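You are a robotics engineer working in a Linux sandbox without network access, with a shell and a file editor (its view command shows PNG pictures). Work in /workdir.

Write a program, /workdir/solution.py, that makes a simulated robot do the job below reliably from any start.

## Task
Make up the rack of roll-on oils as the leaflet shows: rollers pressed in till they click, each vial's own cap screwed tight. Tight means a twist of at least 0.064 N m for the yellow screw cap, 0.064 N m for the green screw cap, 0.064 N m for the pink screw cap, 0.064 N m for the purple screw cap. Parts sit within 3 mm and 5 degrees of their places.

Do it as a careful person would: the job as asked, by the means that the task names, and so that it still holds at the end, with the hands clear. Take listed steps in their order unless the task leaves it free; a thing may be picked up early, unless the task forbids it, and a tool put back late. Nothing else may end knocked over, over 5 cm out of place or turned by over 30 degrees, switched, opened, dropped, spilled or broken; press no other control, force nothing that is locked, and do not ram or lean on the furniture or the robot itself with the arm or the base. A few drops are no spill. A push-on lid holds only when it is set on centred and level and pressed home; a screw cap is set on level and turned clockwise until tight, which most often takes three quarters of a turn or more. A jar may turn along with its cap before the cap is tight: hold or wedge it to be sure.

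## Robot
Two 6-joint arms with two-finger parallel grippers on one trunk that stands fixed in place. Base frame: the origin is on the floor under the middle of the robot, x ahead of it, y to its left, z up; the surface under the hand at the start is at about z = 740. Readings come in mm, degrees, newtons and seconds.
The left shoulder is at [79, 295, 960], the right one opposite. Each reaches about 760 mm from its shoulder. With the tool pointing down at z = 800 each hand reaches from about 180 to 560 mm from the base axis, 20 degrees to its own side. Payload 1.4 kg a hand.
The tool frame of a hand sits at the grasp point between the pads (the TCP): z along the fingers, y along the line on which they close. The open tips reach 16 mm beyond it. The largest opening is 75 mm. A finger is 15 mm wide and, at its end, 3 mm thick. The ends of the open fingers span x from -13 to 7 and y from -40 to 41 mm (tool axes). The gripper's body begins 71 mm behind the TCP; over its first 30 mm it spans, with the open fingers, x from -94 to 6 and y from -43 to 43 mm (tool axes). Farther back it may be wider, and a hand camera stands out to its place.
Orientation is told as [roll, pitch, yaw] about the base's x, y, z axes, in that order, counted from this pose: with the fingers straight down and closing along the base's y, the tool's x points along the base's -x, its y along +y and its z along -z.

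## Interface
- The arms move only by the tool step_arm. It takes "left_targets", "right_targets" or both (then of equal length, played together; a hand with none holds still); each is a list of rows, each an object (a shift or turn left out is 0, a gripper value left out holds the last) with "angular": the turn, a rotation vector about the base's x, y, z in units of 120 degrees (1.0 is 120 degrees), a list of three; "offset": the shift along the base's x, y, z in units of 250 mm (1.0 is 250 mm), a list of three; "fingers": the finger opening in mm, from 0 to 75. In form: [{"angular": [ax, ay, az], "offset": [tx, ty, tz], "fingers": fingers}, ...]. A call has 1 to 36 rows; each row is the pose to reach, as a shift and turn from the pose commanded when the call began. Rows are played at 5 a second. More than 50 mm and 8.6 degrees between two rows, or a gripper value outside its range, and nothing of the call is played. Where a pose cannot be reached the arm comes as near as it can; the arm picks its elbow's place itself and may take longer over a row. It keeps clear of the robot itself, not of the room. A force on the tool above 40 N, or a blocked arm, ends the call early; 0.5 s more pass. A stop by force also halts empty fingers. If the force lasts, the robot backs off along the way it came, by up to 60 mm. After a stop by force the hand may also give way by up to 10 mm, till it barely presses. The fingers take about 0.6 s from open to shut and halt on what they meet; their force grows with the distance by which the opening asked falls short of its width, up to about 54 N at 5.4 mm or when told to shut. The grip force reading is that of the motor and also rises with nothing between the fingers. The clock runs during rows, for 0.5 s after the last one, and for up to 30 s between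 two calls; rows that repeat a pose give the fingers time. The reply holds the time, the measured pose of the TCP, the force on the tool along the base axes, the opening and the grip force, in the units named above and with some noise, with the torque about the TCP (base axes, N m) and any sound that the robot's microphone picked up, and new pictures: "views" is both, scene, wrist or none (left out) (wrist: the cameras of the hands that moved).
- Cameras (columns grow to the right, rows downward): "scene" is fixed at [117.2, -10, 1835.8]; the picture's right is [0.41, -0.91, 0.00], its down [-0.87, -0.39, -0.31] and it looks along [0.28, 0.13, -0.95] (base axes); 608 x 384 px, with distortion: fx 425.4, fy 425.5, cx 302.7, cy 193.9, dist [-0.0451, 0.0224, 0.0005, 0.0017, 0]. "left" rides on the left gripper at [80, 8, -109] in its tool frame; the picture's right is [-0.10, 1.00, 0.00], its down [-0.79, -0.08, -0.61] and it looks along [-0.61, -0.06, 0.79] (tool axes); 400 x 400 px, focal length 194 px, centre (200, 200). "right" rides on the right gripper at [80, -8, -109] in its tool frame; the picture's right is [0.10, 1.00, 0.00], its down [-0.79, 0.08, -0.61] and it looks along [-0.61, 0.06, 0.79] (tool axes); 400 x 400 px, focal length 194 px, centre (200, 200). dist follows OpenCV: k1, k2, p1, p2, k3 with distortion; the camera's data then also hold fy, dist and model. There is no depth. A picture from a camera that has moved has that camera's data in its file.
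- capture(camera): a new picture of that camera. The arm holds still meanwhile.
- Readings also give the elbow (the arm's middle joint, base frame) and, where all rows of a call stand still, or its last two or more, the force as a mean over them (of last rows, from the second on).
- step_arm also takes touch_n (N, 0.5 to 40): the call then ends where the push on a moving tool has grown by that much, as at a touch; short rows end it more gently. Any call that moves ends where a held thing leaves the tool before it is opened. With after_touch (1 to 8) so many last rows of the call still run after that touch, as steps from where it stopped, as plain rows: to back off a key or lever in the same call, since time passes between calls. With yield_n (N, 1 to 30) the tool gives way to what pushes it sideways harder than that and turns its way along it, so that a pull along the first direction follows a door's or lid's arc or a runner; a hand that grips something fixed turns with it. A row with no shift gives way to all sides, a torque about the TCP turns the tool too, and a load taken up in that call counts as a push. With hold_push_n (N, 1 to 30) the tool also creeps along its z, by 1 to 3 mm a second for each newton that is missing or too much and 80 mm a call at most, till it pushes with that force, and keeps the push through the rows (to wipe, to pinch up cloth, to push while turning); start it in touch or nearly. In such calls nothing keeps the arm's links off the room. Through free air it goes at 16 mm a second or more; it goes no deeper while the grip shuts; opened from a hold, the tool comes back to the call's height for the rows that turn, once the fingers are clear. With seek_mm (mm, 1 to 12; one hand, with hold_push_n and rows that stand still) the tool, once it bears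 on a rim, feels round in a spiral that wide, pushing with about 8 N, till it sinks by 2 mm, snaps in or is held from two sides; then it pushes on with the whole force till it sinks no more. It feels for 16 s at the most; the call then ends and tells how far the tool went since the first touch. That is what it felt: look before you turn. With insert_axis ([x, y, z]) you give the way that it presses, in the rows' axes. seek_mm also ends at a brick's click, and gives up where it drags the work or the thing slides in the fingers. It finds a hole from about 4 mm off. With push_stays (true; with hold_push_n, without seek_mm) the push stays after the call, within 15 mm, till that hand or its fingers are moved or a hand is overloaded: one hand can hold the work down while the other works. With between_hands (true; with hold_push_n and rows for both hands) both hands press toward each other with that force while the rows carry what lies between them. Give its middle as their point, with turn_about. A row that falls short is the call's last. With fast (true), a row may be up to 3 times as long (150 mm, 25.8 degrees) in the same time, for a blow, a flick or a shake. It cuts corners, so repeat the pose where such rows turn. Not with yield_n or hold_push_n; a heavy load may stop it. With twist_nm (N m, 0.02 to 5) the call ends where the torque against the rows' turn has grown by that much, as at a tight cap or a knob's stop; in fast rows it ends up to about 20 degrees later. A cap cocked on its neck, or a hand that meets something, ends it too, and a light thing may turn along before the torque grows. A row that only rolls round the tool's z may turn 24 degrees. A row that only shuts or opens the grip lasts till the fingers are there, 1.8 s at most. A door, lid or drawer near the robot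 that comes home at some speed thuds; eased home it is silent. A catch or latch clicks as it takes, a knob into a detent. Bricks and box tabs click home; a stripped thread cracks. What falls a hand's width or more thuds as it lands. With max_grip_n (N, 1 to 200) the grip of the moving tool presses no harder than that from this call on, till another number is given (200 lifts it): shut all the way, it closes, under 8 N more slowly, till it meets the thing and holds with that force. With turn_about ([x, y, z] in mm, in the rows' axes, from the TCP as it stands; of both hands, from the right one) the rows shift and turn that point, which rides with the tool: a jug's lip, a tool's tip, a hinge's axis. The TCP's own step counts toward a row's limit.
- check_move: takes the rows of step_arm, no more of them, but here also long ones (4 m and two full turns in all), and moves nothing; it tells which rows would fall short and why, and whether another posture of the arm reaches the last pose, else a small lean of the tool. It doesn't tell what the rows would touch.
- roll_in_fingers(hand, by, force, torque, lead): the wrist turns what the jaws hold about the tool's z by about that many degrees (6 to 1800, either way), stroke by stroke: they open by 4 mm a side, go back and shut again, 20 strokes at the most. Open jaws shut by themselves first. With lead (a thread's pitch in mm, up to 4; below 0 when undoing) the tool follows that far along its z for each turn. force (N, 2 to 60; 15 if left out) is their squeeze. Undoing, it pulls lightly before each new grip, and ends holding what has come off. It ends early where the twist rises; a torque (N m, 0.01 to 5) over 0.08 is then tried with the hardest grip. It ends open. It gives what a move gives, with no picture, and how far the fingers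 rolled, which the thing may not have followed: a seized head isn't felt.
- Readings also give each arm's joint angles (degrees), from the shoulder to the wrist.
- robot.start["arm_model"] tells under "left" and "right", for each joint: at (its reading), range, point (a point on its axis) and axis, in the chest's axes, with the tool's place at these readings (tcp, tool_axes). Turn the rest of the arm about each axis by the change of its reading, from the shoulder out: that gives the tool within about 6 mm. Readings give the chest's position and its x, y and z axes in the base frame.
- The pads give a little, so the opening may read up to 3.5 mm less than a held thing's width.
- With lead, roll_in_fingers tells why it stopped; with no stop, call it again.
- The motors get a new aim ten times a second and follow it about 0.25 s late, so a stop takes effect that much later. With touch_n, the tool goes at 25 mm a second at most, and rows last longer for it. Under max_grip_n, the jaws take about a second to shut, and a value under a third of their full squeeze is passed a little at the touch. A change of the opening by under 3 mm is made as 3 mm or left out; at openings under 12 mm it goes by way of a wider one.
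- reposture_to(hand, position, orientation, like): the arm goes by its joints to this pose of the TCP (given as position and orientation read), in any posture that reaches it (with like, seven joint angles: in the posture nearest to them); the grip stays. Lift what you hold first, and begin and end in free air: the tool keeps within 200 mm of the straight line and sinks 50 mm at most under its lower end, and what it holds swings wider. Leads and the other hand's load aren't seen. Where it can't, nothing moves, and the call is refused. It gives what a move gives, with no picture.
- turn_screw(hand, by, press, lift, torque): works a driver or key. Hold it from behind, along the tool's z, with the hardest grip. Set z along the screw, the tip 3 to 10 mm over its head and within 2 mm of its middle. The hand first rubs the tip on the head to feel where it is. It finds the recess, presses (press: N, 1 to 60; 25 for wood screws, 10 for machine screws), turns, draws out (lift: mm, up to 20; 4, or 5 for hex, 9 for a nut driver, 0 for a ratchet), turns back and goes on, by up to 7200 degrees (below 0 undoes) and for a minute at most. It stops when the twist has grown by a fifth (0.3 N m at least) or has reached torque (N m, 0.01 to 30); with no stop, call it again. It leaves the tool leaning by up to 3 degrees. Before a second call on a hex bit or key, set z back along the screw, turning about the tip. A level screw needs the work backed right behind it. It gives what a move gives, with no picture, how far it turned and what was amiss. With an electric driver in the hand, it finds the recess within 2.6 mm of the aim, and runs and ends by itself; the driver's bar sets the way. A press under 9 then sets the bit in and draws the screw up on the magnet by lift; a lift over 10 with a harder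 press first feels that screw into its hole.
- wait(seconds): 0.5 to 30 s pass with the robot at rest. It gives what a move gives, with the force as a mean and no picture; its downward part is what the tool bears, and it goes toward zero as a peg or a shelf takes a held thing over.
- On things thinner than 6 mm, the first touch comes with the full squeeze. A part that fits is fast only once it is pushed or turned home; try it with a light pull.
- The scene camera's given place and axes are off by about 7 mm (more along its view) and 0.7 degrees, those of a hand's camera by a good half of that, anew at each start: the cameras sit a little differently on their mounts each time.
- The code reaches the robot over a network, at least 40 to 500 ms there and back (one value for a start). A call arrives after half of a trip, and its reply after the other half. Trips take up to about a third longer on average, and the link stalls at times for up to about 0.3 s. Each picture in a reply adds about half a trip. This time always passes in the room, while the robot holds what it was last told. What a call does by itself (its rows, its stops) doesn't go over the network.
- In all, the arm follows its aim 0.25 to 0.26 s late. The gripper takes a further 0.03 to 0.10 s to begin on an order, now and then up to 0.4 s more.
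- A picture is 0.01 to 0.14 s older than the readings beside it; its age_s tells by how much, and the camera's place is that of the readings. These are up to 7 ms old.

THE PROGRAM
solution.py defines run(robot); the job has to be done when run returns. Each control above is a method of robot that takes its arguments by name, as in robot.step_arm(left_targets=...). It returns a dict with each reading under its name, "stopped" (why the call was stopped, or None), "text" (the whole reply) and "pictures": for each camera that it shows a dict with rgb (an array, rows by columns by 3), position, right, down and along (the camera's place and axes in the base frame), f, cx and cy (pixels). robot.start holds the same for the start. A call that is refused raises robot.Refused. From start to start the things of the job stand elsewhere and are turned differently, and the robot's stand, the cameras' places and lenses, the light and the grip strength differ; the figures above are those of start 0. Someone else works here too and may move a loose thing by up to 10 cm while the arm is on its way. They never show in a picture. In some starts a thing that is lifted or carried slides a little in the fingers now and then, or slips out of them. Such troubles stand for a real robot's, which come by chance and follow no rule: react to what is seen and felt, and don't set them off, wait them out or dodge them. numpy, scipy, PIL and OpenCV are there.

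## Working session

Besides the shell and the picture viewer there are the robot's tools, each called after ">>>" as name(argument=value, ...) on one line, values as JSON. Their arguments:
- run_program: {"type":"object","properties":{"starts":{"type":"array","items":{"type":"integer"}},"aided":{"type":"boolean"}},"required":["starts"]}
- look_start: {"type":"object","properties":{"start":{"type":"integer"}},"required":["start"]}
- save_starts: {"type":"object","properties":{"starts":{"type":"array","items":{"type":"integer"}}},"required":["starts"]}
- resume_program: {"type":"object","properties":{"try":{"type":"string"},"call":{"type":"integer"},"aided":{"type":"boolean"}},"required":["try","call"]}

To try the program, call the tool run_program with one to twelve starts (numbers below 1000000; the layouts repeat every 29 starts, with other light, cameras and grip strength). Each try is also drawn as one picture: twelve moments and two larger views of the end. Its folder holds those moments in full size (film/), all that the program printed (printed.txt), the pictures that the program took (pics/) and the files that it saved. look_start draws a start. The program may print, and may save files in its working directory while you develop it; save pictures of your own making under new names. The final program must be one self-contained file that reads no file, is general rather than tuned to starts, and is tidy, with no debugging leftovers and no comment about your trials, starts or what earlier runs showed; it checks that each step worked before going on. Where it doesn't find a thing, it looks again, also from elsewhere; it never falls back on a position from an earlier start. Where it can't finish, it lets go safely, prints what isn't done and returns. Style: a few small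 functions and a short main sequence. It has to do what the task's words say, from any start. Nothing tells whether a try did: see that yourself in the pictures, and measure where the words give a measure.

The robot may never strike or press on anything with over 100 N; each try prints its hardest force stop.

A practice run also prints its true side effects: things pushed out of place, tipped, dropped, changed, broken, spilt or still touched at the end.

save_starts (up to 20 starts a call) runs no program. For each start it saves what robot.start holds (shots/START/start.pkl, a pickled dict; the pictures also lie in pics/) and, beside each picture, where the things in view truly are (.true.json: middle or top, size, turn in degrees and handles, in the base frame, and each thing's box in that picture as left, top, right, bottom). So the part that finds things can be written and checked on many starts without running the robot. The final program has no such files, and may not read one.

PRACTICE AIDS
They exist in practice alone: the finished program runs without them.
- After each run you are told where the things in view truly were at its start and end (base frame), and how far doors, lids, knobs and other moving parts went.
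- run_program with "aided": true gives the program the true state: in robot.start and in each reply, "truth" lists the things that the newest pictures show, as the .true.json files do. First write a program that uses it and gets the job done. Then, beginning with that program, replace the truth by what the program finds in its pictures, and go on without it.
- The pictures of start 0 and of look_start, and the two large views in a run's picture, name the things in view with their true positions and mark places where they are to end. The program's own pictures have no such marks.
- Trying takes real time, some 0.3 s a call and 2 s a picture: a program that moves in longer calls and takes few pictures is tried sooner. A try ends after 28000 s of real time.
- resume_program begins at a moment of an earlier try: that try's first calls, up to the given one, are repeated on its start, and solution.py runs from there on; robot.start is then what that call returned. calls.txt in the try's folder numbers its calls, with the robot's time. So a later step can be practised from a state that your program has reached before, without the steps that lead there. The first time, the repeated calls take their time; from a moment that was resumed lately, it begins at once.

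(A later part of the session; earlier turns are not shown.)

```bash
cd /workdir/dev; cat src/40_calibration.py src/50_arm.py
```

```text
# ---------------------------------------------------------------- calibration

# Mean and spread of what makes the tool and its camera lie elsewhere than the motors say.
ARM_TERMS = {'zero': ([0] * 6, [0.7, 0.8, 0.8, 4, 2.5, 4]),
             'sag': ([0, 0.1, 0.05, 0.6, 0.5, 0], [0.001, 0.15, 0.15, 0.3, 0.3, 0.001]),
             'play': ([0] * 6, [0.12, 0.07, 0.07, 0.12, 0.12, 0.12]),
             'stand': ([0, 0, -4, 0, -0.7, 0], [15, 5, 10, 0.3, 0.5, 0.001]),
             'tip': ([0] * 3, [1, 1, 3]),
             'mount': ([0] * 6, [4, 4, 5, 0.3, 0.3, 0.3])}
UNKNOWN_PLACE = (30.0, 30.0, 8.0)


@dataclass
class Edges:
    """Points on a thing's edges, in its own frame, with their direction and the way to the layer's side."""
    owner: str
    layer: str
    points: np.ndarray
    along: np.ndarray
    toward: np.ndarray


def straight_edges(owner, layer, segments, spacing):
    """Edges along segments, each given as start, end and the way to the layer's side."""
    rows = []
    for start, end, toward in segments:
        count = max(1, int(np.linalg.norm(end - start) / spacing))
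        rows += [(start + (end - start) * (k + 0.5) / count, unit(end - start), toward) for k in range(count)]
    return Edges(owner, layer, *np.array(rows, float).transpose(1, 0, 2))


def box_edges(name, eye):
    """Where a box meets the board's colour, as seen from a point in the box's frame."""
    length, width, foot, top = BOXES[name]
    corners = np.array([(length, width, 0), (-length, width, 0), (-length, -width, 0), (length, -width, 0)], float)
    outward = np.array([(0, 1, 0), (-1, 0, 0), (0, -1, 0), (1, 0, 0)], float)
    faces_eye = ((eye - corners) * outward).sum(1) > 0
    segments = []
    for k in range(4):
        level = UP * (foot if faces_eye[k] and name != 'board' else top)
        segments.append((corners[k] + level, corners[(k + 1) % 4] + level, outward[k] * (-1 if name == 'board' else 1)))
        if name != 'board' and faces_eye[k] != faces_eye[k - 1]:
            segments.append((corners[k] + UP * foot, corners[k] + UP * top, outward[k if faces_eye[k] else k - 1] * 1e-3
                             + outward[k - 1 if faces_eye[k] else k]))
    return straight_edges(name, 'board', segments, 9 if name == 'board' else 5)


def dot_edges(colour, eye):
    """The part of a coloured dot's rim that shows over the walls of the empty base."""
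    outward = ring(12)
    points = np.array([SLOT_X[colour], 0, FLOOR_Z]) + DOT_RADIUS * outward
    at_rim = points + (eye - points) * (BOXES['base'][3] - FLOOR_Z) / (eye[2] - FLOOR_Z)
    shown = (np.abs(at_rim[:, :2]) < (102, 20)).all(1)
    return Edges('base', colour, points[shown], np.cross(UP, outward)[shown], -outward[shown])


def finger_edges(opening):
    """The outline of the open fingers' ends, as their own camera sees it."""
    segments = []
    for sign, finger in zip((1, -1), finger_corners(opening, FINGER_DEPTH[:6]) + [0, 0, 0]):
        inward, gap = np.array([0.0, -sign, 0]), np.array([0, 0.3 * sign, 0])
        segments += [(a[1], b[1], inward) for a, b in zip(finger, finger[1:])]
        segments += [(a[3] + gap, b[3] + gap, -inward) for a, b in zip(finger, finger[1:])]
        segments += [(finger[0, 0] + gap, finger[0, 3] + gap, -inward), (finger[0, 0], finger[0, 1], -UP)]
    return straight_edges('tool', 'dark', segments, 2)


class Calibration:
    """A Kalman filter on both arms' errors and on the places of the boxes, fed with the edges in pictures."""

    def __init__(self):
        terms = {(side, name): term for side in HAND for name, term in ARM_TERMS.items()}
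        terms.update({name: ([0, 0, 0], UNKNOWN_PLACE) for name in BOXES})
        ends = np.cumsum([len(mean) for mean, _ in terms.values()])
        self.index = {key: np.arange(end - len(terms[key][0]), end) for key, end in zip(terms, ends)}
        self.state = np.concatenate([mean for mean, _ in terms.values()]).astype(float)
        self.covariance = np.diag(np.concatenate([spread for _, spread in terms.values()]) ** 2)
        self.last_q = {}
        self.boxes = set()
        self.dots_show = True

    def stand(self, side, state):
        error = state[self.index[side, 'stand']]
        return shift(*shoulder(side) + error[:3]) @ turn(*error[3:]) @ shift(*-shoulder(side))

    def joint_errors(self, side, levers, state):
        return state[self.index[side, 'zero']] + state[self.index[side, 'play']] + state[self.index[side, 'sag']] * levers

    def tool(self, side, q, levers=None, state=None):
        """The tool's true pose at the readings q."""
        state = self.state if state is None else state
        levers = weight_levers(side, q) if levers is None else levers
        pose = forward(side, q + self.joint_errors(side, levers, state))[0]
        return self.stand(side, state) @ pose @ shift(*state[self.index[side, 'tip']])

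    def mount(self, side, state=None):
        error = (self.state if state is None else state)[self.index[side, 'mount']]
        return shift(*error[:3]) @ turn(*error[3:]) @ camera_mount(side)

    def true_joints(self, side, poses):
        return backward(side, inverse(self.stand(side, self.state)) @ poses @ shift(*-self.state[self.index[side, 'tip']]))

    def readings(self, side, pose):
        """The readings at which the tool truly has this pose."""
        q = self.true_joints(side, pose)
        if np.isnan(q).any():
            raise Trouble('a pose is out of reach')
        first = q - self.joint_errors(side, weight_levers(side, q), self.state)
        return q - self.joint_errors(side, weight_levers(side, first), self.state)

    def leeway(self, side, poses):
        """How many degrees each pose keeps from the nearest end of a joint; below 0 out of reach."""
        true = self.true_joints(side, poses)
        read = true - self.state[self.index[side, 'zero']]
        room = np.minimum(np.minimum(true, read) - JOINT_LOW, JOINT_HIGH - np.maximum(true, read))
        return np.nan_to_num(room.min(-1), nan=-90.0)

    def box(self, name, state=None):
        x, y, heading = (self.state if state is None else state)[self.index[name]]
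        return shift(x, y) @ turn(z=heading)

    def set_box(self, name, place, spread=(5, 5, 2)):
        """Starts afresh with a box at x, y and heading."""
        index = self.index[name]
        self.state[index] = place
        self.covariance[index, :] = self.covariance[:, index] = 0
        self.covariance[index, index] = np.square(spread)
        self.boxes.add(name)

    def loosen(self, name, spread):
        self.covariance[self.index[name], self.index[name]] += np.square(spread)

    def moved(self, side, q):
        """The joints' play is forgotten as the arm moves on."""
        travel = np.abs(q - self.last_q.get(side, q + 90))
        kept = np.ones(len(self.state))
        index = self.index[side, 'play']
        kept[index] = np.exp(-travel / 2 - travel.max() / 30)
        self.state *= kept
        self.covariance *= np.outer(kept, kept)
        self.covariance[index, index] += (1 - kept[index] ** 2) * np.square(ARM_TERMS['play'][1])
        self.last_q[side] = q

    def place(self, picture, margin=2):
        tool = self.tool(picture.side, picture.q, picture.levers)
        picture.place(tool, tool @ self.mount(picture.side), margin)

    def views(self, picture, owners, state):
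        """The picture's camera in the frame of each owner."""
        mount = self.mount(picture.side, state)
        camera = self.tool(picture.side, picture.q, picture.levers, state) @ mount
        return {owner: mount if owner == 'tool' else inverse(self.box(owner, state)) @ camera for owner in owners}

    def match(self, picture, owners, span):
        """For each owner: its edge points that were found in the picture, their pixels and normals."""
        views, matches = self.views(picture, owners, self.state), []
        for owner, view in views.items():
            eye = view[:3, 3]
            groups = [finger_edges(picture.opening) if owner == 'tool' else box_edges(owner, eye)]
            if owner == 'base' and self.dots_show:
                groups += [dot_edges(colour, eye) for colour in COLOURS]
            for edges in groups:
                pixels = project(view, edges.points)
                shown = ((pixels > 4) & (pixels < PIXELS - 5)).all(1)
                if shown.sum() < 2:
                    continue
                points, pixels = edges.points[shown], pixels[shown]
                normals = unit(project(view, points + 0.1 * edges.along[shown]) - pixels) @ [[0, -1], [1, 0]]
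                normals *= np.sign(((project(view, points + 0.1 * edges.toward[shown]) - pixels) * normals).sum(1))[:, None]
                found, sound = find_edges(picture, picture.layers[edges.layer], pixels, normals, span)
                if owner != 'tool':
                    sound &= sample(picture.free, found) > 0.99
                matches.append((owner, points[sound], found[sound], normals[sound]))
        return matches

    def misfit(self, picture, matches, state):
        views = self.views(picture, {owner for owner, *_ in matches}, state)
        return np.concatenate([np.zeros(0)] + [((project(views[owner], points) - found) * normals).sum(1)
                                               for owner, points, found, normals in matches])

    def solve(self, prior, measures, scale):
        """One robust Gauss-Newton step on measures, each a function of the state and the indices that it uses."""
        information = np.linalg.inv(self.covariance)
        gradient = information @ (self.state - prior)
        for measure, used in measures:
            misfit = measure(self.state)
            slopes = np.array([measure(self.state + 1e-3 * np.eye(len(self.state))[k]) - misfit for k in used]) * 1e3
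            weighted = slopes / (1 + (misfit / scale) ** 2) ** 2 / (2 * scale) ** 2
            information[np.ix_(used, used)] += weighted @ slopes.T
            gradient[used] += weighted @ misfit
        self.state = self.state - np.linalg.solve(information, gradient)
        return np.linalg.inv(information)

    def used(self, side, owners):
        return np.concatenate([self.index[side, name] for name in ARM_TERMS] + [self.index[o] for o in owners if o != 'tool'])

    def learn(self, picture, owners, spans=(6, 3, 2)):
        """Takes in a picture. Tells for each owner how many of its edge points fit."""
        self.moved(picture.side, picture.q)
        prior = self.state.copy()
        for span in spans:
            self.place(picture, int(span / 2) + 2)
            matches = self.match(picture, owners, span)
            measure = (lambda state: self.misfit(picture, matches, state), self.used(picture.side, owners))
            covariance = self.solve(prior, [measure], span / 3)
        self.covariance = (covariance + covariance.T) / 2
        self.place(picture)
        return {owner: int((np.abs(self.misfit(picture, [m for m in matches if m[0] == owner], self.state)) < 1).sum())
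                for owner in owners}

    def find_board(self, pictures):
        """A first rough calibration that lays the green area's outline in all pictures on one rectangle."""
        for picture in pictures:
            self.place(picture, 12)
        green, wood = (mosaic(pictures, BOARD_Z, layer) for layer in ('board', 'wood'))
        place, score = best_place([(green - wood, patch(340, 120)), (wood - green, patch(380, 160) - patch(340, 120))],
                                  range(-105, -74, 3))
        if score < 0.5:
            raise Trouble('the board is not in view')
        self.set_box('board', place, UNKNOWN_PLACE)
        outlines = [board_outline(picture, self.box('board')) for picture in pictures]

        def off_outline(picture, outline):
            def measure(state):
                points = on_level(self.views(picture, ['board'], state)['board'], outline, BOARD_Z)
                return (np.abs(points[:, :2]) - BOXES['board'][:2]).max(1)
            return measure, self.used(picture.side, ['board'])

        prior = self.state.copy()
        for scale in (40, 25, 15, 8, 5, 3, 2):
            self.solve(prior, [off_outline(p, o) for p, o in zip(pictures, outlines)], scale)


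def board_outline(picture, board):
    """Pixels on the outer border of the board's colour."""
    green = cv2.morphologyEx(((picture.layers['board'] > 0.5) * picture.free).astype(np.uint8), cv2.MORPH_OPEN, np.ones((5, 5)))
    contours = [c[:, 0] for c in cv2.findContours(green, cv2.RETR_EXTERNAL, cv2.CHAIN_APPROX_NONE)[0] if cv2.contourArea(c) > 400]
    view = inverse(board) @ picture.camera
    contours = [c for c in contours if (np.abs(on_level(view, c, BOARD_Z)[:, :2]) < (400, 180)).all(1).mean() > 0.8]
    if not contours:
        return np.zeros((0, 2))
    pixels = np.concatenate(contours)
    hull = np.zeros_like(green)
    paint(hull, pixels)
    outer = grow(1 - hull, 2) * (1 - grow(np.pad(1 - picture.free[1:-1, 1:-1], 1, constant_values=1), 4))
    return pixels[outer[pixels[:, 1], pixels[:, 0]] > 0][::4].astype(float)


# ---------------------------------------------------------------- finding the boxes

CELL = 3.0
GRID = np.stack(np.meshgrid(np.arange(180, 800, CELL), np.arange(-560, 700, CELL)), -1)


def mosaic(pictures, z, layer):
    """A layer as it would look from above if all lay at the height z; near and steep views count most."""
    points = np.dstack([GRID, np.full(GRID.shape[:2], z)])
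    total, weights = 0, 0.02
    for picture in pictures:
        pixels = project(picture.camera, points)
        weight = sample(picture.free, pixels) * unit(picture.camera[:3, 3] - points)[..., 2] ** 4
        total, weights = total + weight * sample(picture.layers[layer], pixels), weights + weight
    return (total / weights).astype(np.float32)


def patch(half_length, half_width, x=0.0):
    """A rectangle on a square grid, with its length along the columns."""
    along, across = np.meshgrid(*[np.arange(-135, 136) * CELL] * 2)
    return (ramp(np.abs(along - x) - half_length, 1.5, -1.5) * ramp(np.abs(across) - half_width, 1.5, -1.5)).astype(np.float32)


def best_place(pairs, headings, allowed=True):
    """The x, y and heading at which mosaics have the highest means over their patches, and the sum of these means."""
    reach = 1 + int(max(np.hypot(*(np.argwhere(shape) - 135).T).max() for _, shape in pairs))
    best = (None, -np.inf)
    for heading in headings:
        matrix = cv2.getRotationMatrix2D((135, 135), -heading, 1) + [[0, 0, reach - 135]] * 2
        score = sum(cv2.filter2D(image, -1, cv2.warpAffine(shape, matrix, (2 * reach + 1,) * 2) / shape.sum(),
                                 borderType=cv2.BORDER_CONSTANT) for image, shape in pairs)
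        cell = np.unravel_index(np.argmax(np.where(allowed, score, -9)), score.shape)
        if score[cell] > best[1]:
            best = ((*GRID[cell], heading), score[cell])
    return best


def search_box(name, pictures, allowed):
    """The rough place of the base, the plate or the block, and how well the pictures agree with it."""
    length, width, foot, top = BOXES[name]
    level = 0.4 * foot + 0.6 * top
    green, own = mosaic(pictures, level, 'board'), mosaic(pictures, level, 'plate' if name == 'plate' else 'wood')
    pairs = [(own - green, patch(length, width)), (0.5 * green - 0.5 * own, patch(length + 14, width + 14) - patch(length + 3, width + 3))]
    if name == 'base':
        pairs += [(0.5 * mosaic(pictures, FLOOR_Z, colour), patch(10, 10, x)) for colour, x in SLOT_X.items()]
    return best_place(pairs, range(0, 360 if name == 'base' else 180, 4), allowed)


def search_leaflet(pictures):
    """The frame of the leaflet's foot, with y toward its back."""
    white, wood = (mosaic(pictures, TABLE_Z + 2, layer) for layer in ('white', 'wood'))
    behind, before = (np.roll(patch(LEAFLET_HALF_WIDTH, 12), rows, 0) for rows in (4, -4))
    (x, y, heading), score = best_place([(white - wood, behind), (wood - white, before)], np.arange(-110, -69, 1.5), GRID[..., 0] > 600)
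    return shift(x, y) @ turn(z=heading) if score > 0.4 else None


# ---------------------------------------------------------------- moving an arm

STIFFNESS = np.radians([80.0, 80, 80, 10, 10, 10])
SHAKE = np.array([0.45, 1.1, -1.1, 0.6, 0.55, 0.6])
PARKED = {side: tool_pose((230, 500 * side, 960), 50 * side) for side in HAND}


def joint_path(side, corners, step=35):
    """Even steps of the joints from the first corner through the others, each short enough for a row."""
    path = []
    for start, end in zip(corners, corners[1:]):
        poses = [forward(side, q)[0] for q in np.linspace(start, end, 5)]
        longest = max(max(np.linalg.norm(b[:3, 3] - a[:3, 3]) / step, np.linalg.norm(turn_between(a, b)) / 7.5)
                      for a, b in zip(poses, poses[1:]))
        path += list(np.linspace(start, end, int(4 * longest) + 2)[1:])
    return path


def shaken(path, strength=0.6, fading=8):
    """A path with a slight shaking that keeps the joints from sticking, and that dies away at the path's end."""
    rows = [*path, *[path[-1]] * fading]
    shares = [strength] * len(path) + list(np.linspace(max(strength, 0.8), 0, fading))
    return [q + SHAKE * share * (-1) ** k for k, (q, share) in enumerate(zip(rows, shares))]


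class Arm:
    """Takes true poses, sends the rows that lead there and keeps the newest readings."""

    def __init__(self, robot, side, calibration):
        self.robot, self.side, self.name, self.calibration = robot, side, HAND[side], calibration
        self.cast = np.zeros(2, np.float32)
        self.note(robot.reposture_to(hand=self.name, position=list(PARKED[side][:3, 3]), orientation=[0, 0, 50 * side]))
        self.aim = backward(side, PARKED[side])

    def note(self, reply):
        roll, pitch, yaw = reply[f'{self.name}_orientation']
        read = shift(*reply[f'{self.name}_position']) @ turn(z=yaw) @ turn(y=pitch) @ turn(x=roll) @ FINGERS_DOWN
        self.q = backward(self.side, read)
        self.opening = reply[f'{self.name}_grip_width']
        self.force = np.array(reply.get(f'{self.name}_mean force', reply[f'{self.name}_ft_force']))
        self.reply = reply

    @property
    def tool(self):
        return self.calibration.tool(self.side, self.q)

    def play(self, path, fingers=None, **options):
        """Plays joint angles as rows. Tells why it was stopped, if it was."""
        for first in range(0, len(path), 36):
            start, part = forward(self.side, self.aim)[0], path[first:first + 36]
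            rows = [{'offset': list((pose[:3, 3] - start[:3, 3]) / 250), 'angular': list(turn_between(start, pose) / 120),
                     **({} if fingers is None else {'fingers': float(fingers)})}
                    for pose in (forward(self.side, q)[0] for q in part)]
            self.note(self.robot.step_arm(**{f'{self.name}_targets': rows}, **options))
            self.aim = part[-1]
            if self.reply['stopped'] or 'the measured one' in self.reply['text']:
                self.aim = self.q
                return self.reply['stopped'] or 'out of reach'
        return None

    def line(self, pose, step):
        """The joints' path along a straight line from where the arm aims to a pose."""
        start = self.calibration.tool(self.side, self.aim)
        count = int(max(np.linalg.norm(pose[:3, 3] - start[:3, 3]) / step, np.linalg.norm(turn_between(start, pose)) / 5)) + 1
        return [self.calibration.readings(self.side, blend(start, pose, k / count)) for k in range(1, count + 1)]

    def slide(self, pose, step=12, fingers=None):
        path = self.line(pose, step)
        return self.play(path + path[-1:], fingers)

    def ease(self, pose, step=6, fingers=None):
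        """Goes straight to a pose and comes to rest right there."""
        return self.play(shaken(self.line(pose, step)), fingers)

    def leaning(self, pose, force, point=(0, 0, 0)):
        """The aim at which the soft joints keep the tool at a pose while a point of it pushes with a force."""
        q = self.calibration.readings(self.side, pose)
        joints = forward(self.side, self.calibration.true_joints(self.side, pose))[1]
        at = carry(inverse(self.calibration.stand(self.side, self.calibration.state)) @ pose, point)
        return q + np.cross(joints[:, 1], at - joints[:, 0]) @ force / 1000 / STIFFNESS

    def grip(self, opening, force=200, rows=2):
        return self.play([self.aim] * rows, opening, max_grip_n=force)

    def picture(self):
        reply = self.robot.capture(camera=self.name)
        picture = Picture(self.side, reply['pictures'][self.name]['rgb'], self.q, self.opening, self.cast)
        self.cast = picture.cast
        self.calibration.place(picture)
        return picture
```

```bash
cd /workdir/dev; cat src/60_room.py src/70_job.py devhooks.py mech.py off.py build.py; cat exp2.py
```

```text
# ---------------------------------------------------------------- room to move

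# Foot, top and radius of the cylinders that each kind of part fills; its frame lies in the middle of its foot.
CYLINDERS = {'vial': ((0, 59, 14.5), (59, 74, 9.7)), 'roller': ((0, 8, 6.6), (8, 22, 8.4)), 'cap': ((0, 29, 13),)}
LEAFLET_HALF_WIDTH, LEAFLET_LEAN = 210, 36
PAD_END = TIP_Z + 2.4


@dataclass(eq=False)
class Part:
    kind: str
    colour: str
    pose: np.ndarray = None

    @property
    def name(self):
        return self.kind if self.kind in ('roller', 'plate') else f'{self.colour} {self.kind}'

    @property
    def middle(self):
        return carry(self.pose, UP * (7 if self.kind == 'plate' else CYLINDERS[self.kind][-1][1] / 2))

    def skin(self):
        """Points on its outside, in its own frame."""
        if self.kind == 'plate':
            return box_corners(np.linspace(-113, 113, 20), (-23, 0, 23), (0,))
        return np.concatenate([ring(8) * radius + UP * z for foot, top, radius in CYLINDERS[self.kind]
                               for z in np.linspace(foot, top, int((top - foot) / 15) + 2)])


def hand_skin(opening, side):
    """Points on the outside of the fingers, the gripper's body, the wrist and the camera."""
    corners = finger_corners(opening, (0, 5, 10, 16, 23, 31, 42, 55, 68, 82))
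    corners[:, 0, :, 2] = PAD_END
    across = [corners[:, :, 1] + share * (corners[:, :, 2] - corners[:, :, 1]) for share in (0.25, 0.5, 0.75)]
    body = box_corners(np.linspace(-94, 6, 7), np.linspace(-45, 45, 6), (-68,))
    sides = box_corners((-94, -44, 6), (-45, 0, 45), (-100,))
    wrist = [ring(8) * 36 + (-44, 0, z) for z in (-130, -170, -200)]
    camera = carry(camera_mount(side), box_corners((-17, 0, 17), (-15, 0, 15), (2, -24)))
    rod = box_corners((10, 25, 40, 55), (8 * side,), (-118,))
    return np.concatenate([points.reshape(-1, 3) for points in (corners, *across, body, sides, *wrist, camera, rod)])


def outside(excess):
    """The distance from a box, given how far a point lies beyond it along each axis."""
    return np.sqrt(sum(np.maximum(each, 0) ** 2 for each in excess)) + np.minimum(np.maximum.reduce(excess), 0)


class Room:
    """What stands where."""

    def __init__(self, calibration):
        self.calibration = calibration
        self.parts = []
        self.leaflet = None
        self.plate_seated = False

    def ground(self, position):
        """The height of the board or the table at a position."""
        x, y, _ = carry(inverse(self.calibration.box('board')), (*position[:2], 0))
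        return BOARD_Z if abs(x) < 340 and abs(y) < 120 else TABLE_Z

    def from_box(self, name, points):
        length, width, _, top = BOXES[name]
        x, y, z = carry(inverse(self.calibration.box(name)), points).T
        top = LEDGE_Z + 14 if name == 'base' and self.plate_seated else top
        return outside([np.abs(x) - length, np.abs(y) - width, z - top])

    def from_ground(self, points):
        return np.minimum(points[:, 2] - TABLE_Z, self.from_box('board', points))

    def from_things(self, points, but=()):
        """The distance of each point from the nearest thing that stands on the board or the table."""
        distance = np.full(len(points), 99.0)
        if self.leaflet is not None:
            along, behind, z = carry(inverse(self.leaflet), points).T
            lean = np.radians(LEAFLET_LEAN)
            distance = outside([np.abs(along) - LEAFLET_HALF_WIDTH - 10, (z - TABLE_Z) * np.sin(lean) - behind * np.cos(lean)])
        low = np.flatnonzero(points[:, 2] < 880)
        for name in self.calibration.boxes - {'board', *but}:
            distance[low] = np.minimum(distance[low], self.from_box(name, points[low]))
        for part in self.parts:
            if part.pose is not None and part not in but:
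                near = low[(np.abs(points[low] - part.middle) < 70).all(1)]
                x, y, z = carry(inverse(part.pose), points[near]).T
                for foot, top, radius in CYLINDERS[part.kind]:
                    distance[near] = np.minimum(distance[near], outside([np.hypot(x, y) - radius, foot - z, z - top]))
        return distance

    def gaps(self, poses, skin, but=()):
        """For each pose of a skin, its least distance from the ground and from other things."""
        points = (skin @ poses[:, :3, :3].transpose(0, 2, 1) + poses[:, None, :3, 3]).reshape(-1, 3)
        return (self.from_ground(points).reshape(len(poses), len(skin)).min(1),
                self.from_things(points, but).reshape(len(poses), len(skin)).min(1))


# ---------------------------------------------------------------- planning grips

HOVER = 45.0
WIDTH = {'vial': 29.0, 'roller': 16.8, 'cap': 25.8, 'plate': 31.0}
SPARE = {'vial': 14.0, 'roller': 12.0, 'cap': 13.0, 'plate': 19.0}

# Where the fingers may hold each kind: the height on its axis, how far from their ends, and the cost of that choice.
HOLDS = {'vial': ((50, 13, 0), (44, 9, 1)), 'roller': ((14.5, 5.5, 0), (12.8, 3, 1)),
         'cap': ((19, 11, 0), (16, 7, 1)), 'plate': ((14, 7, 0),)}


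@dataclass
class Grip:
    """A part's pose in the tool's frame; the fingers lean against its axis."""
    hold: np.ndarray
    lean: float
    cost: float


def grips(kind):
    leans = range(0, 46, 5) if kind == 'plate' else (*range(-50, 61, 5), *range(70, 141, 10), *range(-140, -59, 10))
    across = turn(z=90) if kind == 'plate' else np.eye(4)
    return [Grip(shift(-1, 0, PAD_END - depth) @ inverse(tool_pose((0, 0, height), 0, lean)) @ across, lean, cost)
            for lean in leans for height, depth, cost in HOLDS[kind]]


def best_tools(room, side, part, pose, holds, but=(), hover=HOVER):
    """For each way to hold a part at a pose: the best pose of the tool round the part's axis, and its cost."""
    spins = np.array([turn(z=angle) for angle in ((0, 180) if part.kind == 'plate' else np.arange(0, 360, 7.5))])
    tools = pose @ spins @ inverse(np.array(holds))[:, None]
    leeway = np.minimum(*(room.calibration.leeway(side, shift(z=up) @ tools) for up in (0, hover)))
    costs = np.where((leeway > 3) & (tools[..., 2, 2] < -0.4), 8 * ramp(leeway, 18, 3) ** 2, np.inf)
    tried = np.isfinite(costs)
    ground, things = room.gaps(tools[tried], hand_skin(WIDTH[part.kind] + SPARE[part.kind], side), (part, part.kind, *but))
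    joints = room.calibration.true_joints(side, tools[tried])
    costs[tried] += (np.where((ground > 0.5) & (things > 2), 1.5 * ramp(ground, 3, 0.5) + 8 * ramp(things, 12, 2) ** 2, np.inf)
                     + (joints[:, 5] / 100) ** 2 + ((joints[:, 4] - 90) / 60) ** 2 + (tools[tried][:, 2, 1] / 0.25) ** 2)
    best = costs.argmin(1)
    return tools[np.arange(len(holds)), best], costs.min(1)


# ---------------------------------------------------------------- hands at work

SURVEY = {LEFT: ((340, 440, -30, -15), (500, 440, -90, -15), (500, 260, -120, -15), (500, 150, -25, 25),
                 (500, 80, 90, -15), (500, 200, 90, -15), (500, 380, 120, -15)),
          RIGHT: ((420, -380, -90, -15), (420, -140, -90, -15), (340, -20, 0, 0), (500, -280, 0, 25),
                  (500, -320, 90, -15), (540, -260, 120, -15), (500, -140, 120, -15))}
SQUEEZE = {'vial': 25, 'roller': 30, 'cap': 20, 'plate': 30}


class Bench:
    """Both arms and what they know of the room."""

    def __init__(self, robot):
        self.robot = robot
        self.calibration = Calibration()
        self.room = Room(self.calibration)
        self.arms = {side: Arm(robot, side, self.calibration) for side in HAND}
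        self.held = self.hold = None

    def park(self, arm):
        self.go(arm, PARKED[arm.side], alone=False)

    def go(self, arm, pose, fingers=None, alone=True):
        """Takes the tool to a pose through free air, over the things on the way, after the other arm has made room."""
        other = self.arms[-arm.side]
        if alone and np.linalg.norm(other.tool[:3, 3] - PARKED[other.side][:3, 3]) > 70:
            self.park(other)
        start, end = arm.aim, self.calibration.readings(arm.side, pose)
        skin = hand_skin(max(arm.opening, fingers or 0), arm.side)
        if self.held and alone:
            skin = np.concatenate([skin, carry(self.hold, self.held.skin())])
        best = None
        for lift in (0, 3, 6, 9, 13, 18):
            raised = np.array([0, -lift, 0, 0, 0, 0])
            path = joint_path(arm.side, [start, start + raised, end + raised, end] if lift else [start, end])
            dense = joint_path(arm.side, [start, *path], 10)
            gaps = np.minimum(*self.room.gaps(np.array([self.calibration.tool(arm.side, q) for q in [start, *dense]]), skin,
                                              (self.held, self.held.kind) if self.held else ()))
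            steps = np.arange(len(gaps))
            wanted = np.minimum(22, np.minimum(gaps[0] - 3 + steps, gaps[-1] - 3 + steps[::-1]))
            shortfall = (wanted - gaps).max()
            if best is None or shortfall < best[0]:
                best = shortfall, path
            if shortfall <= 0:
                break
        return arm.play(best[1] + best[1][-1:], fingers)

    def look(self, arm, spans=(6, 3, 2)):
        picture = arm.picture()
        owners = [*self.calibration.boxes] + ['tool'] * (arm.opening > 70)
        picture.support = self.calibration.learn(picture, owners, spans)
        return picture

    def survey(self):
        """Looks the whole table over with both hands' cameras."""
        pictures = []
        for side, arm in self.arms.items():
            for x, y, heading, lean in SURVEY[side]:
                self.go(arm, tool_pose((x, y, 930), heading, lean), 75)
                pictures.append(arm.picture())
            self.calibration.learn(pictures[-1], ['tool'], (14, 8, 4, 2))
        self.calibration.find_board(pictures)
        for picture in pictures:
            self.calibration.place(picture, 8)
        near = (np.abs(carry(inverse(self.calibration.box('board')), np.dstack([GRID, GRID[..., 0]]))[..., :2]) < (350, 140)).all(-1)
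        for name in ('base', 'plate', 'block'):
            self.calibration.set_box(name, search_box(name, pictures, near)[0])
        for picture in pictures:
            self.calibration.learn(picture, [*self.calibration.boxes, 'tool'], (8, 4, 2))
        self.room.leaflet = search_leaflet(pictures)
        return pictures


import pickle, time, traceback
np.set_printoptions(precision=2, suppress=True, linewidth=170)
class Spy:
    def __init__(s, robot):
        s.r = robot; s.start = robot.start; s.Refused = robot.Refused; s.log = [dict(name='start', args={}, o=robot.start)]; s.notes=[]; s.truths={}
        s.seen(robot.start)
    def seen(s,o):
        if o.get('truth'): s.truth=o['truth']
    def __getattr__(s, name):
        if name.startswith('__'): raise AttributeError(name)
        def call(**k):
            o = getattr(s.r, name)(**k); s.log.append(dict(name=name, args=k, o=o)); s.seen(o); return o
        return call
    def note(s, tag, **k): s.notes.append(dict(tag=tag, call=len(s.log)-1, **k))
    def save(s): pickle.dump(dict(log=s.log, notes=s.notes), open('log.pkl', 'wb'))
def spied(f):
    def run(robot):
        spy = Spy(robot)
        try: f(spy)
        except Exception: traceback.print_exc()
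        finally: spy.save(); print('calls',len(spy.log)-1,'cpu',round(time.process_time()))
    return run
def truth_of(things,name): return [t for t in things if name in t['name']]
import io
def checkpoint(robot,name,obj):
    class Q(pickle.Pickler):
        def persistent_id(s,o):
            if o is robot: return 'robot'
            if isinstance(o,type) and globals().get(o.__name__) is o: return 'class '+o.__name__
    with open(f'cp_{name}.pkl','wb') as f: Q(f).dump(obj)
    print('checkpoint',name,'call',sum(e['name']!='capture' for e in robot.log)-1,'of',len(robot.log)-1)
def restore(robot,path):
    class U(pickle.Unpickler):
        def persistent_load(s,k): return robot if k=='robot' else globals()[k[6:]]
    return U(open(path,'rb')).load()
def said(arm):
    skip=('time_s','left_','right_','chest','left joints','right joints')
    return ' | '.join(l for l in arm.reply['text'].split('\n') if l and not l.startswith(skip))
def true_frame(b,T):
    tb=truth_of(T,'board')[0];B=b.calibration.box('board');return B@inverse(shift(*tb['centre'][:2])@turn(z=tb['yaw']+(180 if B[1,0]>0 else 0)))
def load_truth(b,T):
    W=b.W=true_frame(b,T)
    for t in T:
        for kind,key in (('vial','vial'),('cap','cap'),('roller','roller insert')):
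            if key in t['name']: b.room.parts.append(Part(kind,t['name'].split()[0] if kind!='roller' else 'white',W@shift(*t['centre'][:2],t['foot_top_z'][0])))
def show(b,tag,arm,ref=None):
    t=arm.tool;lag=forward(arm.side,arm.aim)[0][:3,3]-forward(arm.side,arm.q)[0][:3,3]
    print(tag,'err' if ref is not None else 'at',t[:3,3]-(ref[:3,3] if ref is not None else 0),turn_between(ref,t) if ref is not None else '','lag',lag.round(1),'F',arm.force.round(1),'open',arm.opening,said(arm))
def snap(b,arm,tag):
    p=b.look(arm);b.robot.note(tag,side=arm.side,camera=p.camera,tool=p.tool,W=b.W,boxes={k:b.calibration.box(k) for k in b.calibration.boxes},hold=b.hold,held=b.held and (b.held.kind,b.held.colour));return p
def tr(b,name):
    for t in truth_of(b.robot.truth,name): print('   TRUE',t['name'],t['centre'],t['yaw'],t['tilt'],{k:v for k,v in t.items() if k not in('name','centre','yaw','tilt','size','foot_top_z','box')})
def plan(b,part,target,but=(),sides=(1,-1),ideal=0,weight=1/20):
    G=grips(part.kind);best=None
    for s in sides:
        t0,c0=best_tools(b.room,s,part,part.pose,[g.hold for g in G]);t1,c1=best_tools(b.room,s,part,target,[g.hold for g in G],but)
        c=c0+c1+np.array([g.cost+((g.lean-ideal)*weight)**2 for g in G]);k=c.argmin()
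        if best is None or c[k]<best[0]: best=c[k],b.arms[s],G[k]
    print('plan',part.name,round(best[0],1),best[1].name,best[2].lean);return best[1:]
def tool_for(b,arm,part,pose,hold,but=()):
    t,c=best_tools(b.room,arm.side,part,pose,[hold],but);return t[0]
def pick(b,arm,part,g,refresh=None):
    tool=tool_for(b,arm,part,part.pose,g.hold);b.go(arm,shift(z=HOVER)@tool,75)
    if refresh: refresh(0)
    snap(b,arm,'prepick')
    if refresh: refresh(1)
    tool=tool_for(b,arm,part,part.pose,g.hold);arm.settle(shift(z=HOVER)@tool)
    arm.slide(tool,fingers=WIDTH[part.kind]+SPARE[part.kind]);show(b,' down',arm,tool)
    before=arm.tool;arm.grip(0,SQUEEZE[part.kind],6);show(b,' grip',arm,tool)
    hold=inverse(arm.tool)@part.pose;c=carry(hold,UP*HOLDS[part.kind][0][0]);hold=shift(y=-c[1])@hold
    b.held,b.hold=part,hold;arm.slide(shift(z=HOVER)@arm.tool,15);snap(b,arm,'held')
def release(b,arm,by=None):
    part=b.held;part.pose=arm.tool@b.hold;arm.aim=arm.q;arm.grip(arm.opening+(by or SPARE[part.kind]),rows=3);b.held=None;arm.slide(shift(z=HOVER)@arm.tool,12)
def slot(b,colour,z): return b.calibration.box('base')@shift(SLOT_X[colour],0,z)
def find(b,kind,colour): return [p for p in b.room.parts if p.kind==kind and p.colour==colour]
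import os;os.environ['OMP_NUM_THREADS']=os.environ['OPENBLAS_NUM_THREADS']='1'
from lib import *
import pickle,time,lib,sys
from mont import mont
np.set_printoptions(precision=2,suppress=True,linewidth=170)
def readq(o,side):
    h=HAND[side];r,p,y=o[h+'_orientation'];return backward(side,shift(*o[h+'_position'])@turn(z=y)@turn(y=p)@turn(x=r)@FINGERS_DOWN)
def load(run):
    D=pickle.load(open(f'/workdir/runs/{run}/log.pkl','rb'))
    return (D,[]) if isinstance(D,list) else (D['log'],D['notes'])
def pictures(L):
    pics=[];cast={1:np.zeros(2,'f4'),-1:np.zeros(2,'f4')};last=None
    for i,e in enumerate(L):
        if 'left_position' in e['o']: last=e['o']
        for side,h in HAND.items():
            if h in e['o'].get('pictures',{}):
                pics.append(Picture(side,e['o']['pictures'][h]['rgb'],readq(last,side),last[h+'_grip_width'],cast[side]));cast[side]=pics[-1].cast;pics[-1].call=i
    return pics
def truth(L):
    d={}
    for e in L:
        for t in e['o'].get('truth',[]):d.setdefault((t['name'],tuple(np.round(np.array(t['centre'])/8))),t)
    return list(d.values())
def big(p,s): return cv2.resize(p.rgb[...,::-1].astype(np.uint8),None,fx=s,fy=s,interpolation=cv2.INTER_CUBIC)
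def dots(im,uv,s,col=(255,0,255),r=12):
    for u in uv.reshape(-1,2):
        if np.abs(u).max()<1000:cv2.circle(im,tuple(np.round(((u+.5)*s-.5)*16).astype(int)),r,col,-1,cv2.LINE_AA,4)
import sys,glob,os
src=''.join(open(f).read() for f in sorted(glob.glob('/workdir/dev/src/[0-9]*.py')))
open('/workdir/dev/lib.py','w').write(src)
if len(sys.argv)>1:
    extra='' if sys.argv[1]=='final' else ''.join('\n\n'+open('/workdir/dev/'+f).read() for f in ['devhooks.py']+sys.argv[1:])
    head='' if sys.argv[1]=='final' else "import os\nos.environ['OMP_NUM_THREADS']=os.environ['OPENBLAS_NUM_THREADS']='1'\n"
    open('/workdir/solution.py','w').write(head+src.rstrip()+'\n'+extra)
@spied
def run(robot):
    b=Bench(robot);c=b.calibration;b.survey();load_truth(b,list({t['name']+str(t['centre']):t for t in robot.start['truth']}.values()))
    print([(n,(inverse(b.W)@c.box(n))[:2,3]) for n in c.boxes]);checkpoint(robot,'survey',b)
    plate=Part('plate','plate',c.box('plate')@shift(z=BOARD_Z))
    arm,g=plan(b,plate,c.box('base')@shift(z=LEDGE_Z),('base',),ideal=20)
    def refresh(k):
        if k==0:c.loosen('plate',(3,3,1))
        plate.pose=c.box('plate')@shift(z=BOARD_Z)
    tool=tool_for(b,arm,plate,plate.pose,g.hold);b.go(arm,shift(z=130,x=-40)@tool,75);c.loosen('plate',(3,3,1));snap(b,arm,'plate')
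    pick(b,arm,plate,g,refresh);c.boxes.discard('plate');tr(b,'plate')
    tool=tool_for(b,arm,plate,c.box('base')@shift(z=LEDGE_Z),b.hold,('base',));b.go(arm,shift(z=60)@tool);c.loosen('base',(1,1,.3));snap(b,arm,'over')
    tool=tool_for(b,arm,plate,c.box('base')@shift(z=LEDGE_Z),b.hold,('base',));arm.settle(shift(z=25)@tool);show(b,'hover',arm,shift(z=25)@tool);snap(b,arm,'over');tr(b,'plate');tr(b,'base')
    checkpoint(robot,'plate_hover',b)
    arm.slide(shift(z=10)@tool,5);show(b,'10',arm,tool);snap(b,arm,'over');tr(b,'plate')
    arm.slide(shift(z=-3)@tool,3);show(b,'in',arm,tool);snap(b,arm,'in');tr(b,'plate');tr(b,'base')
    arm.play([arm.aim]*3,hold_push_n=8,seek_mm=3,insert_axis=[0,0,-1]);show(b,'seek',arm,tool);snap(b,arm,'in');tr(b,'plate');tr(b,'base')
    release(b,arm);snap(b,arm,'after');tr(b,'plate');tr(b,'base');checkpoint(robot,'plate_done',b)
```

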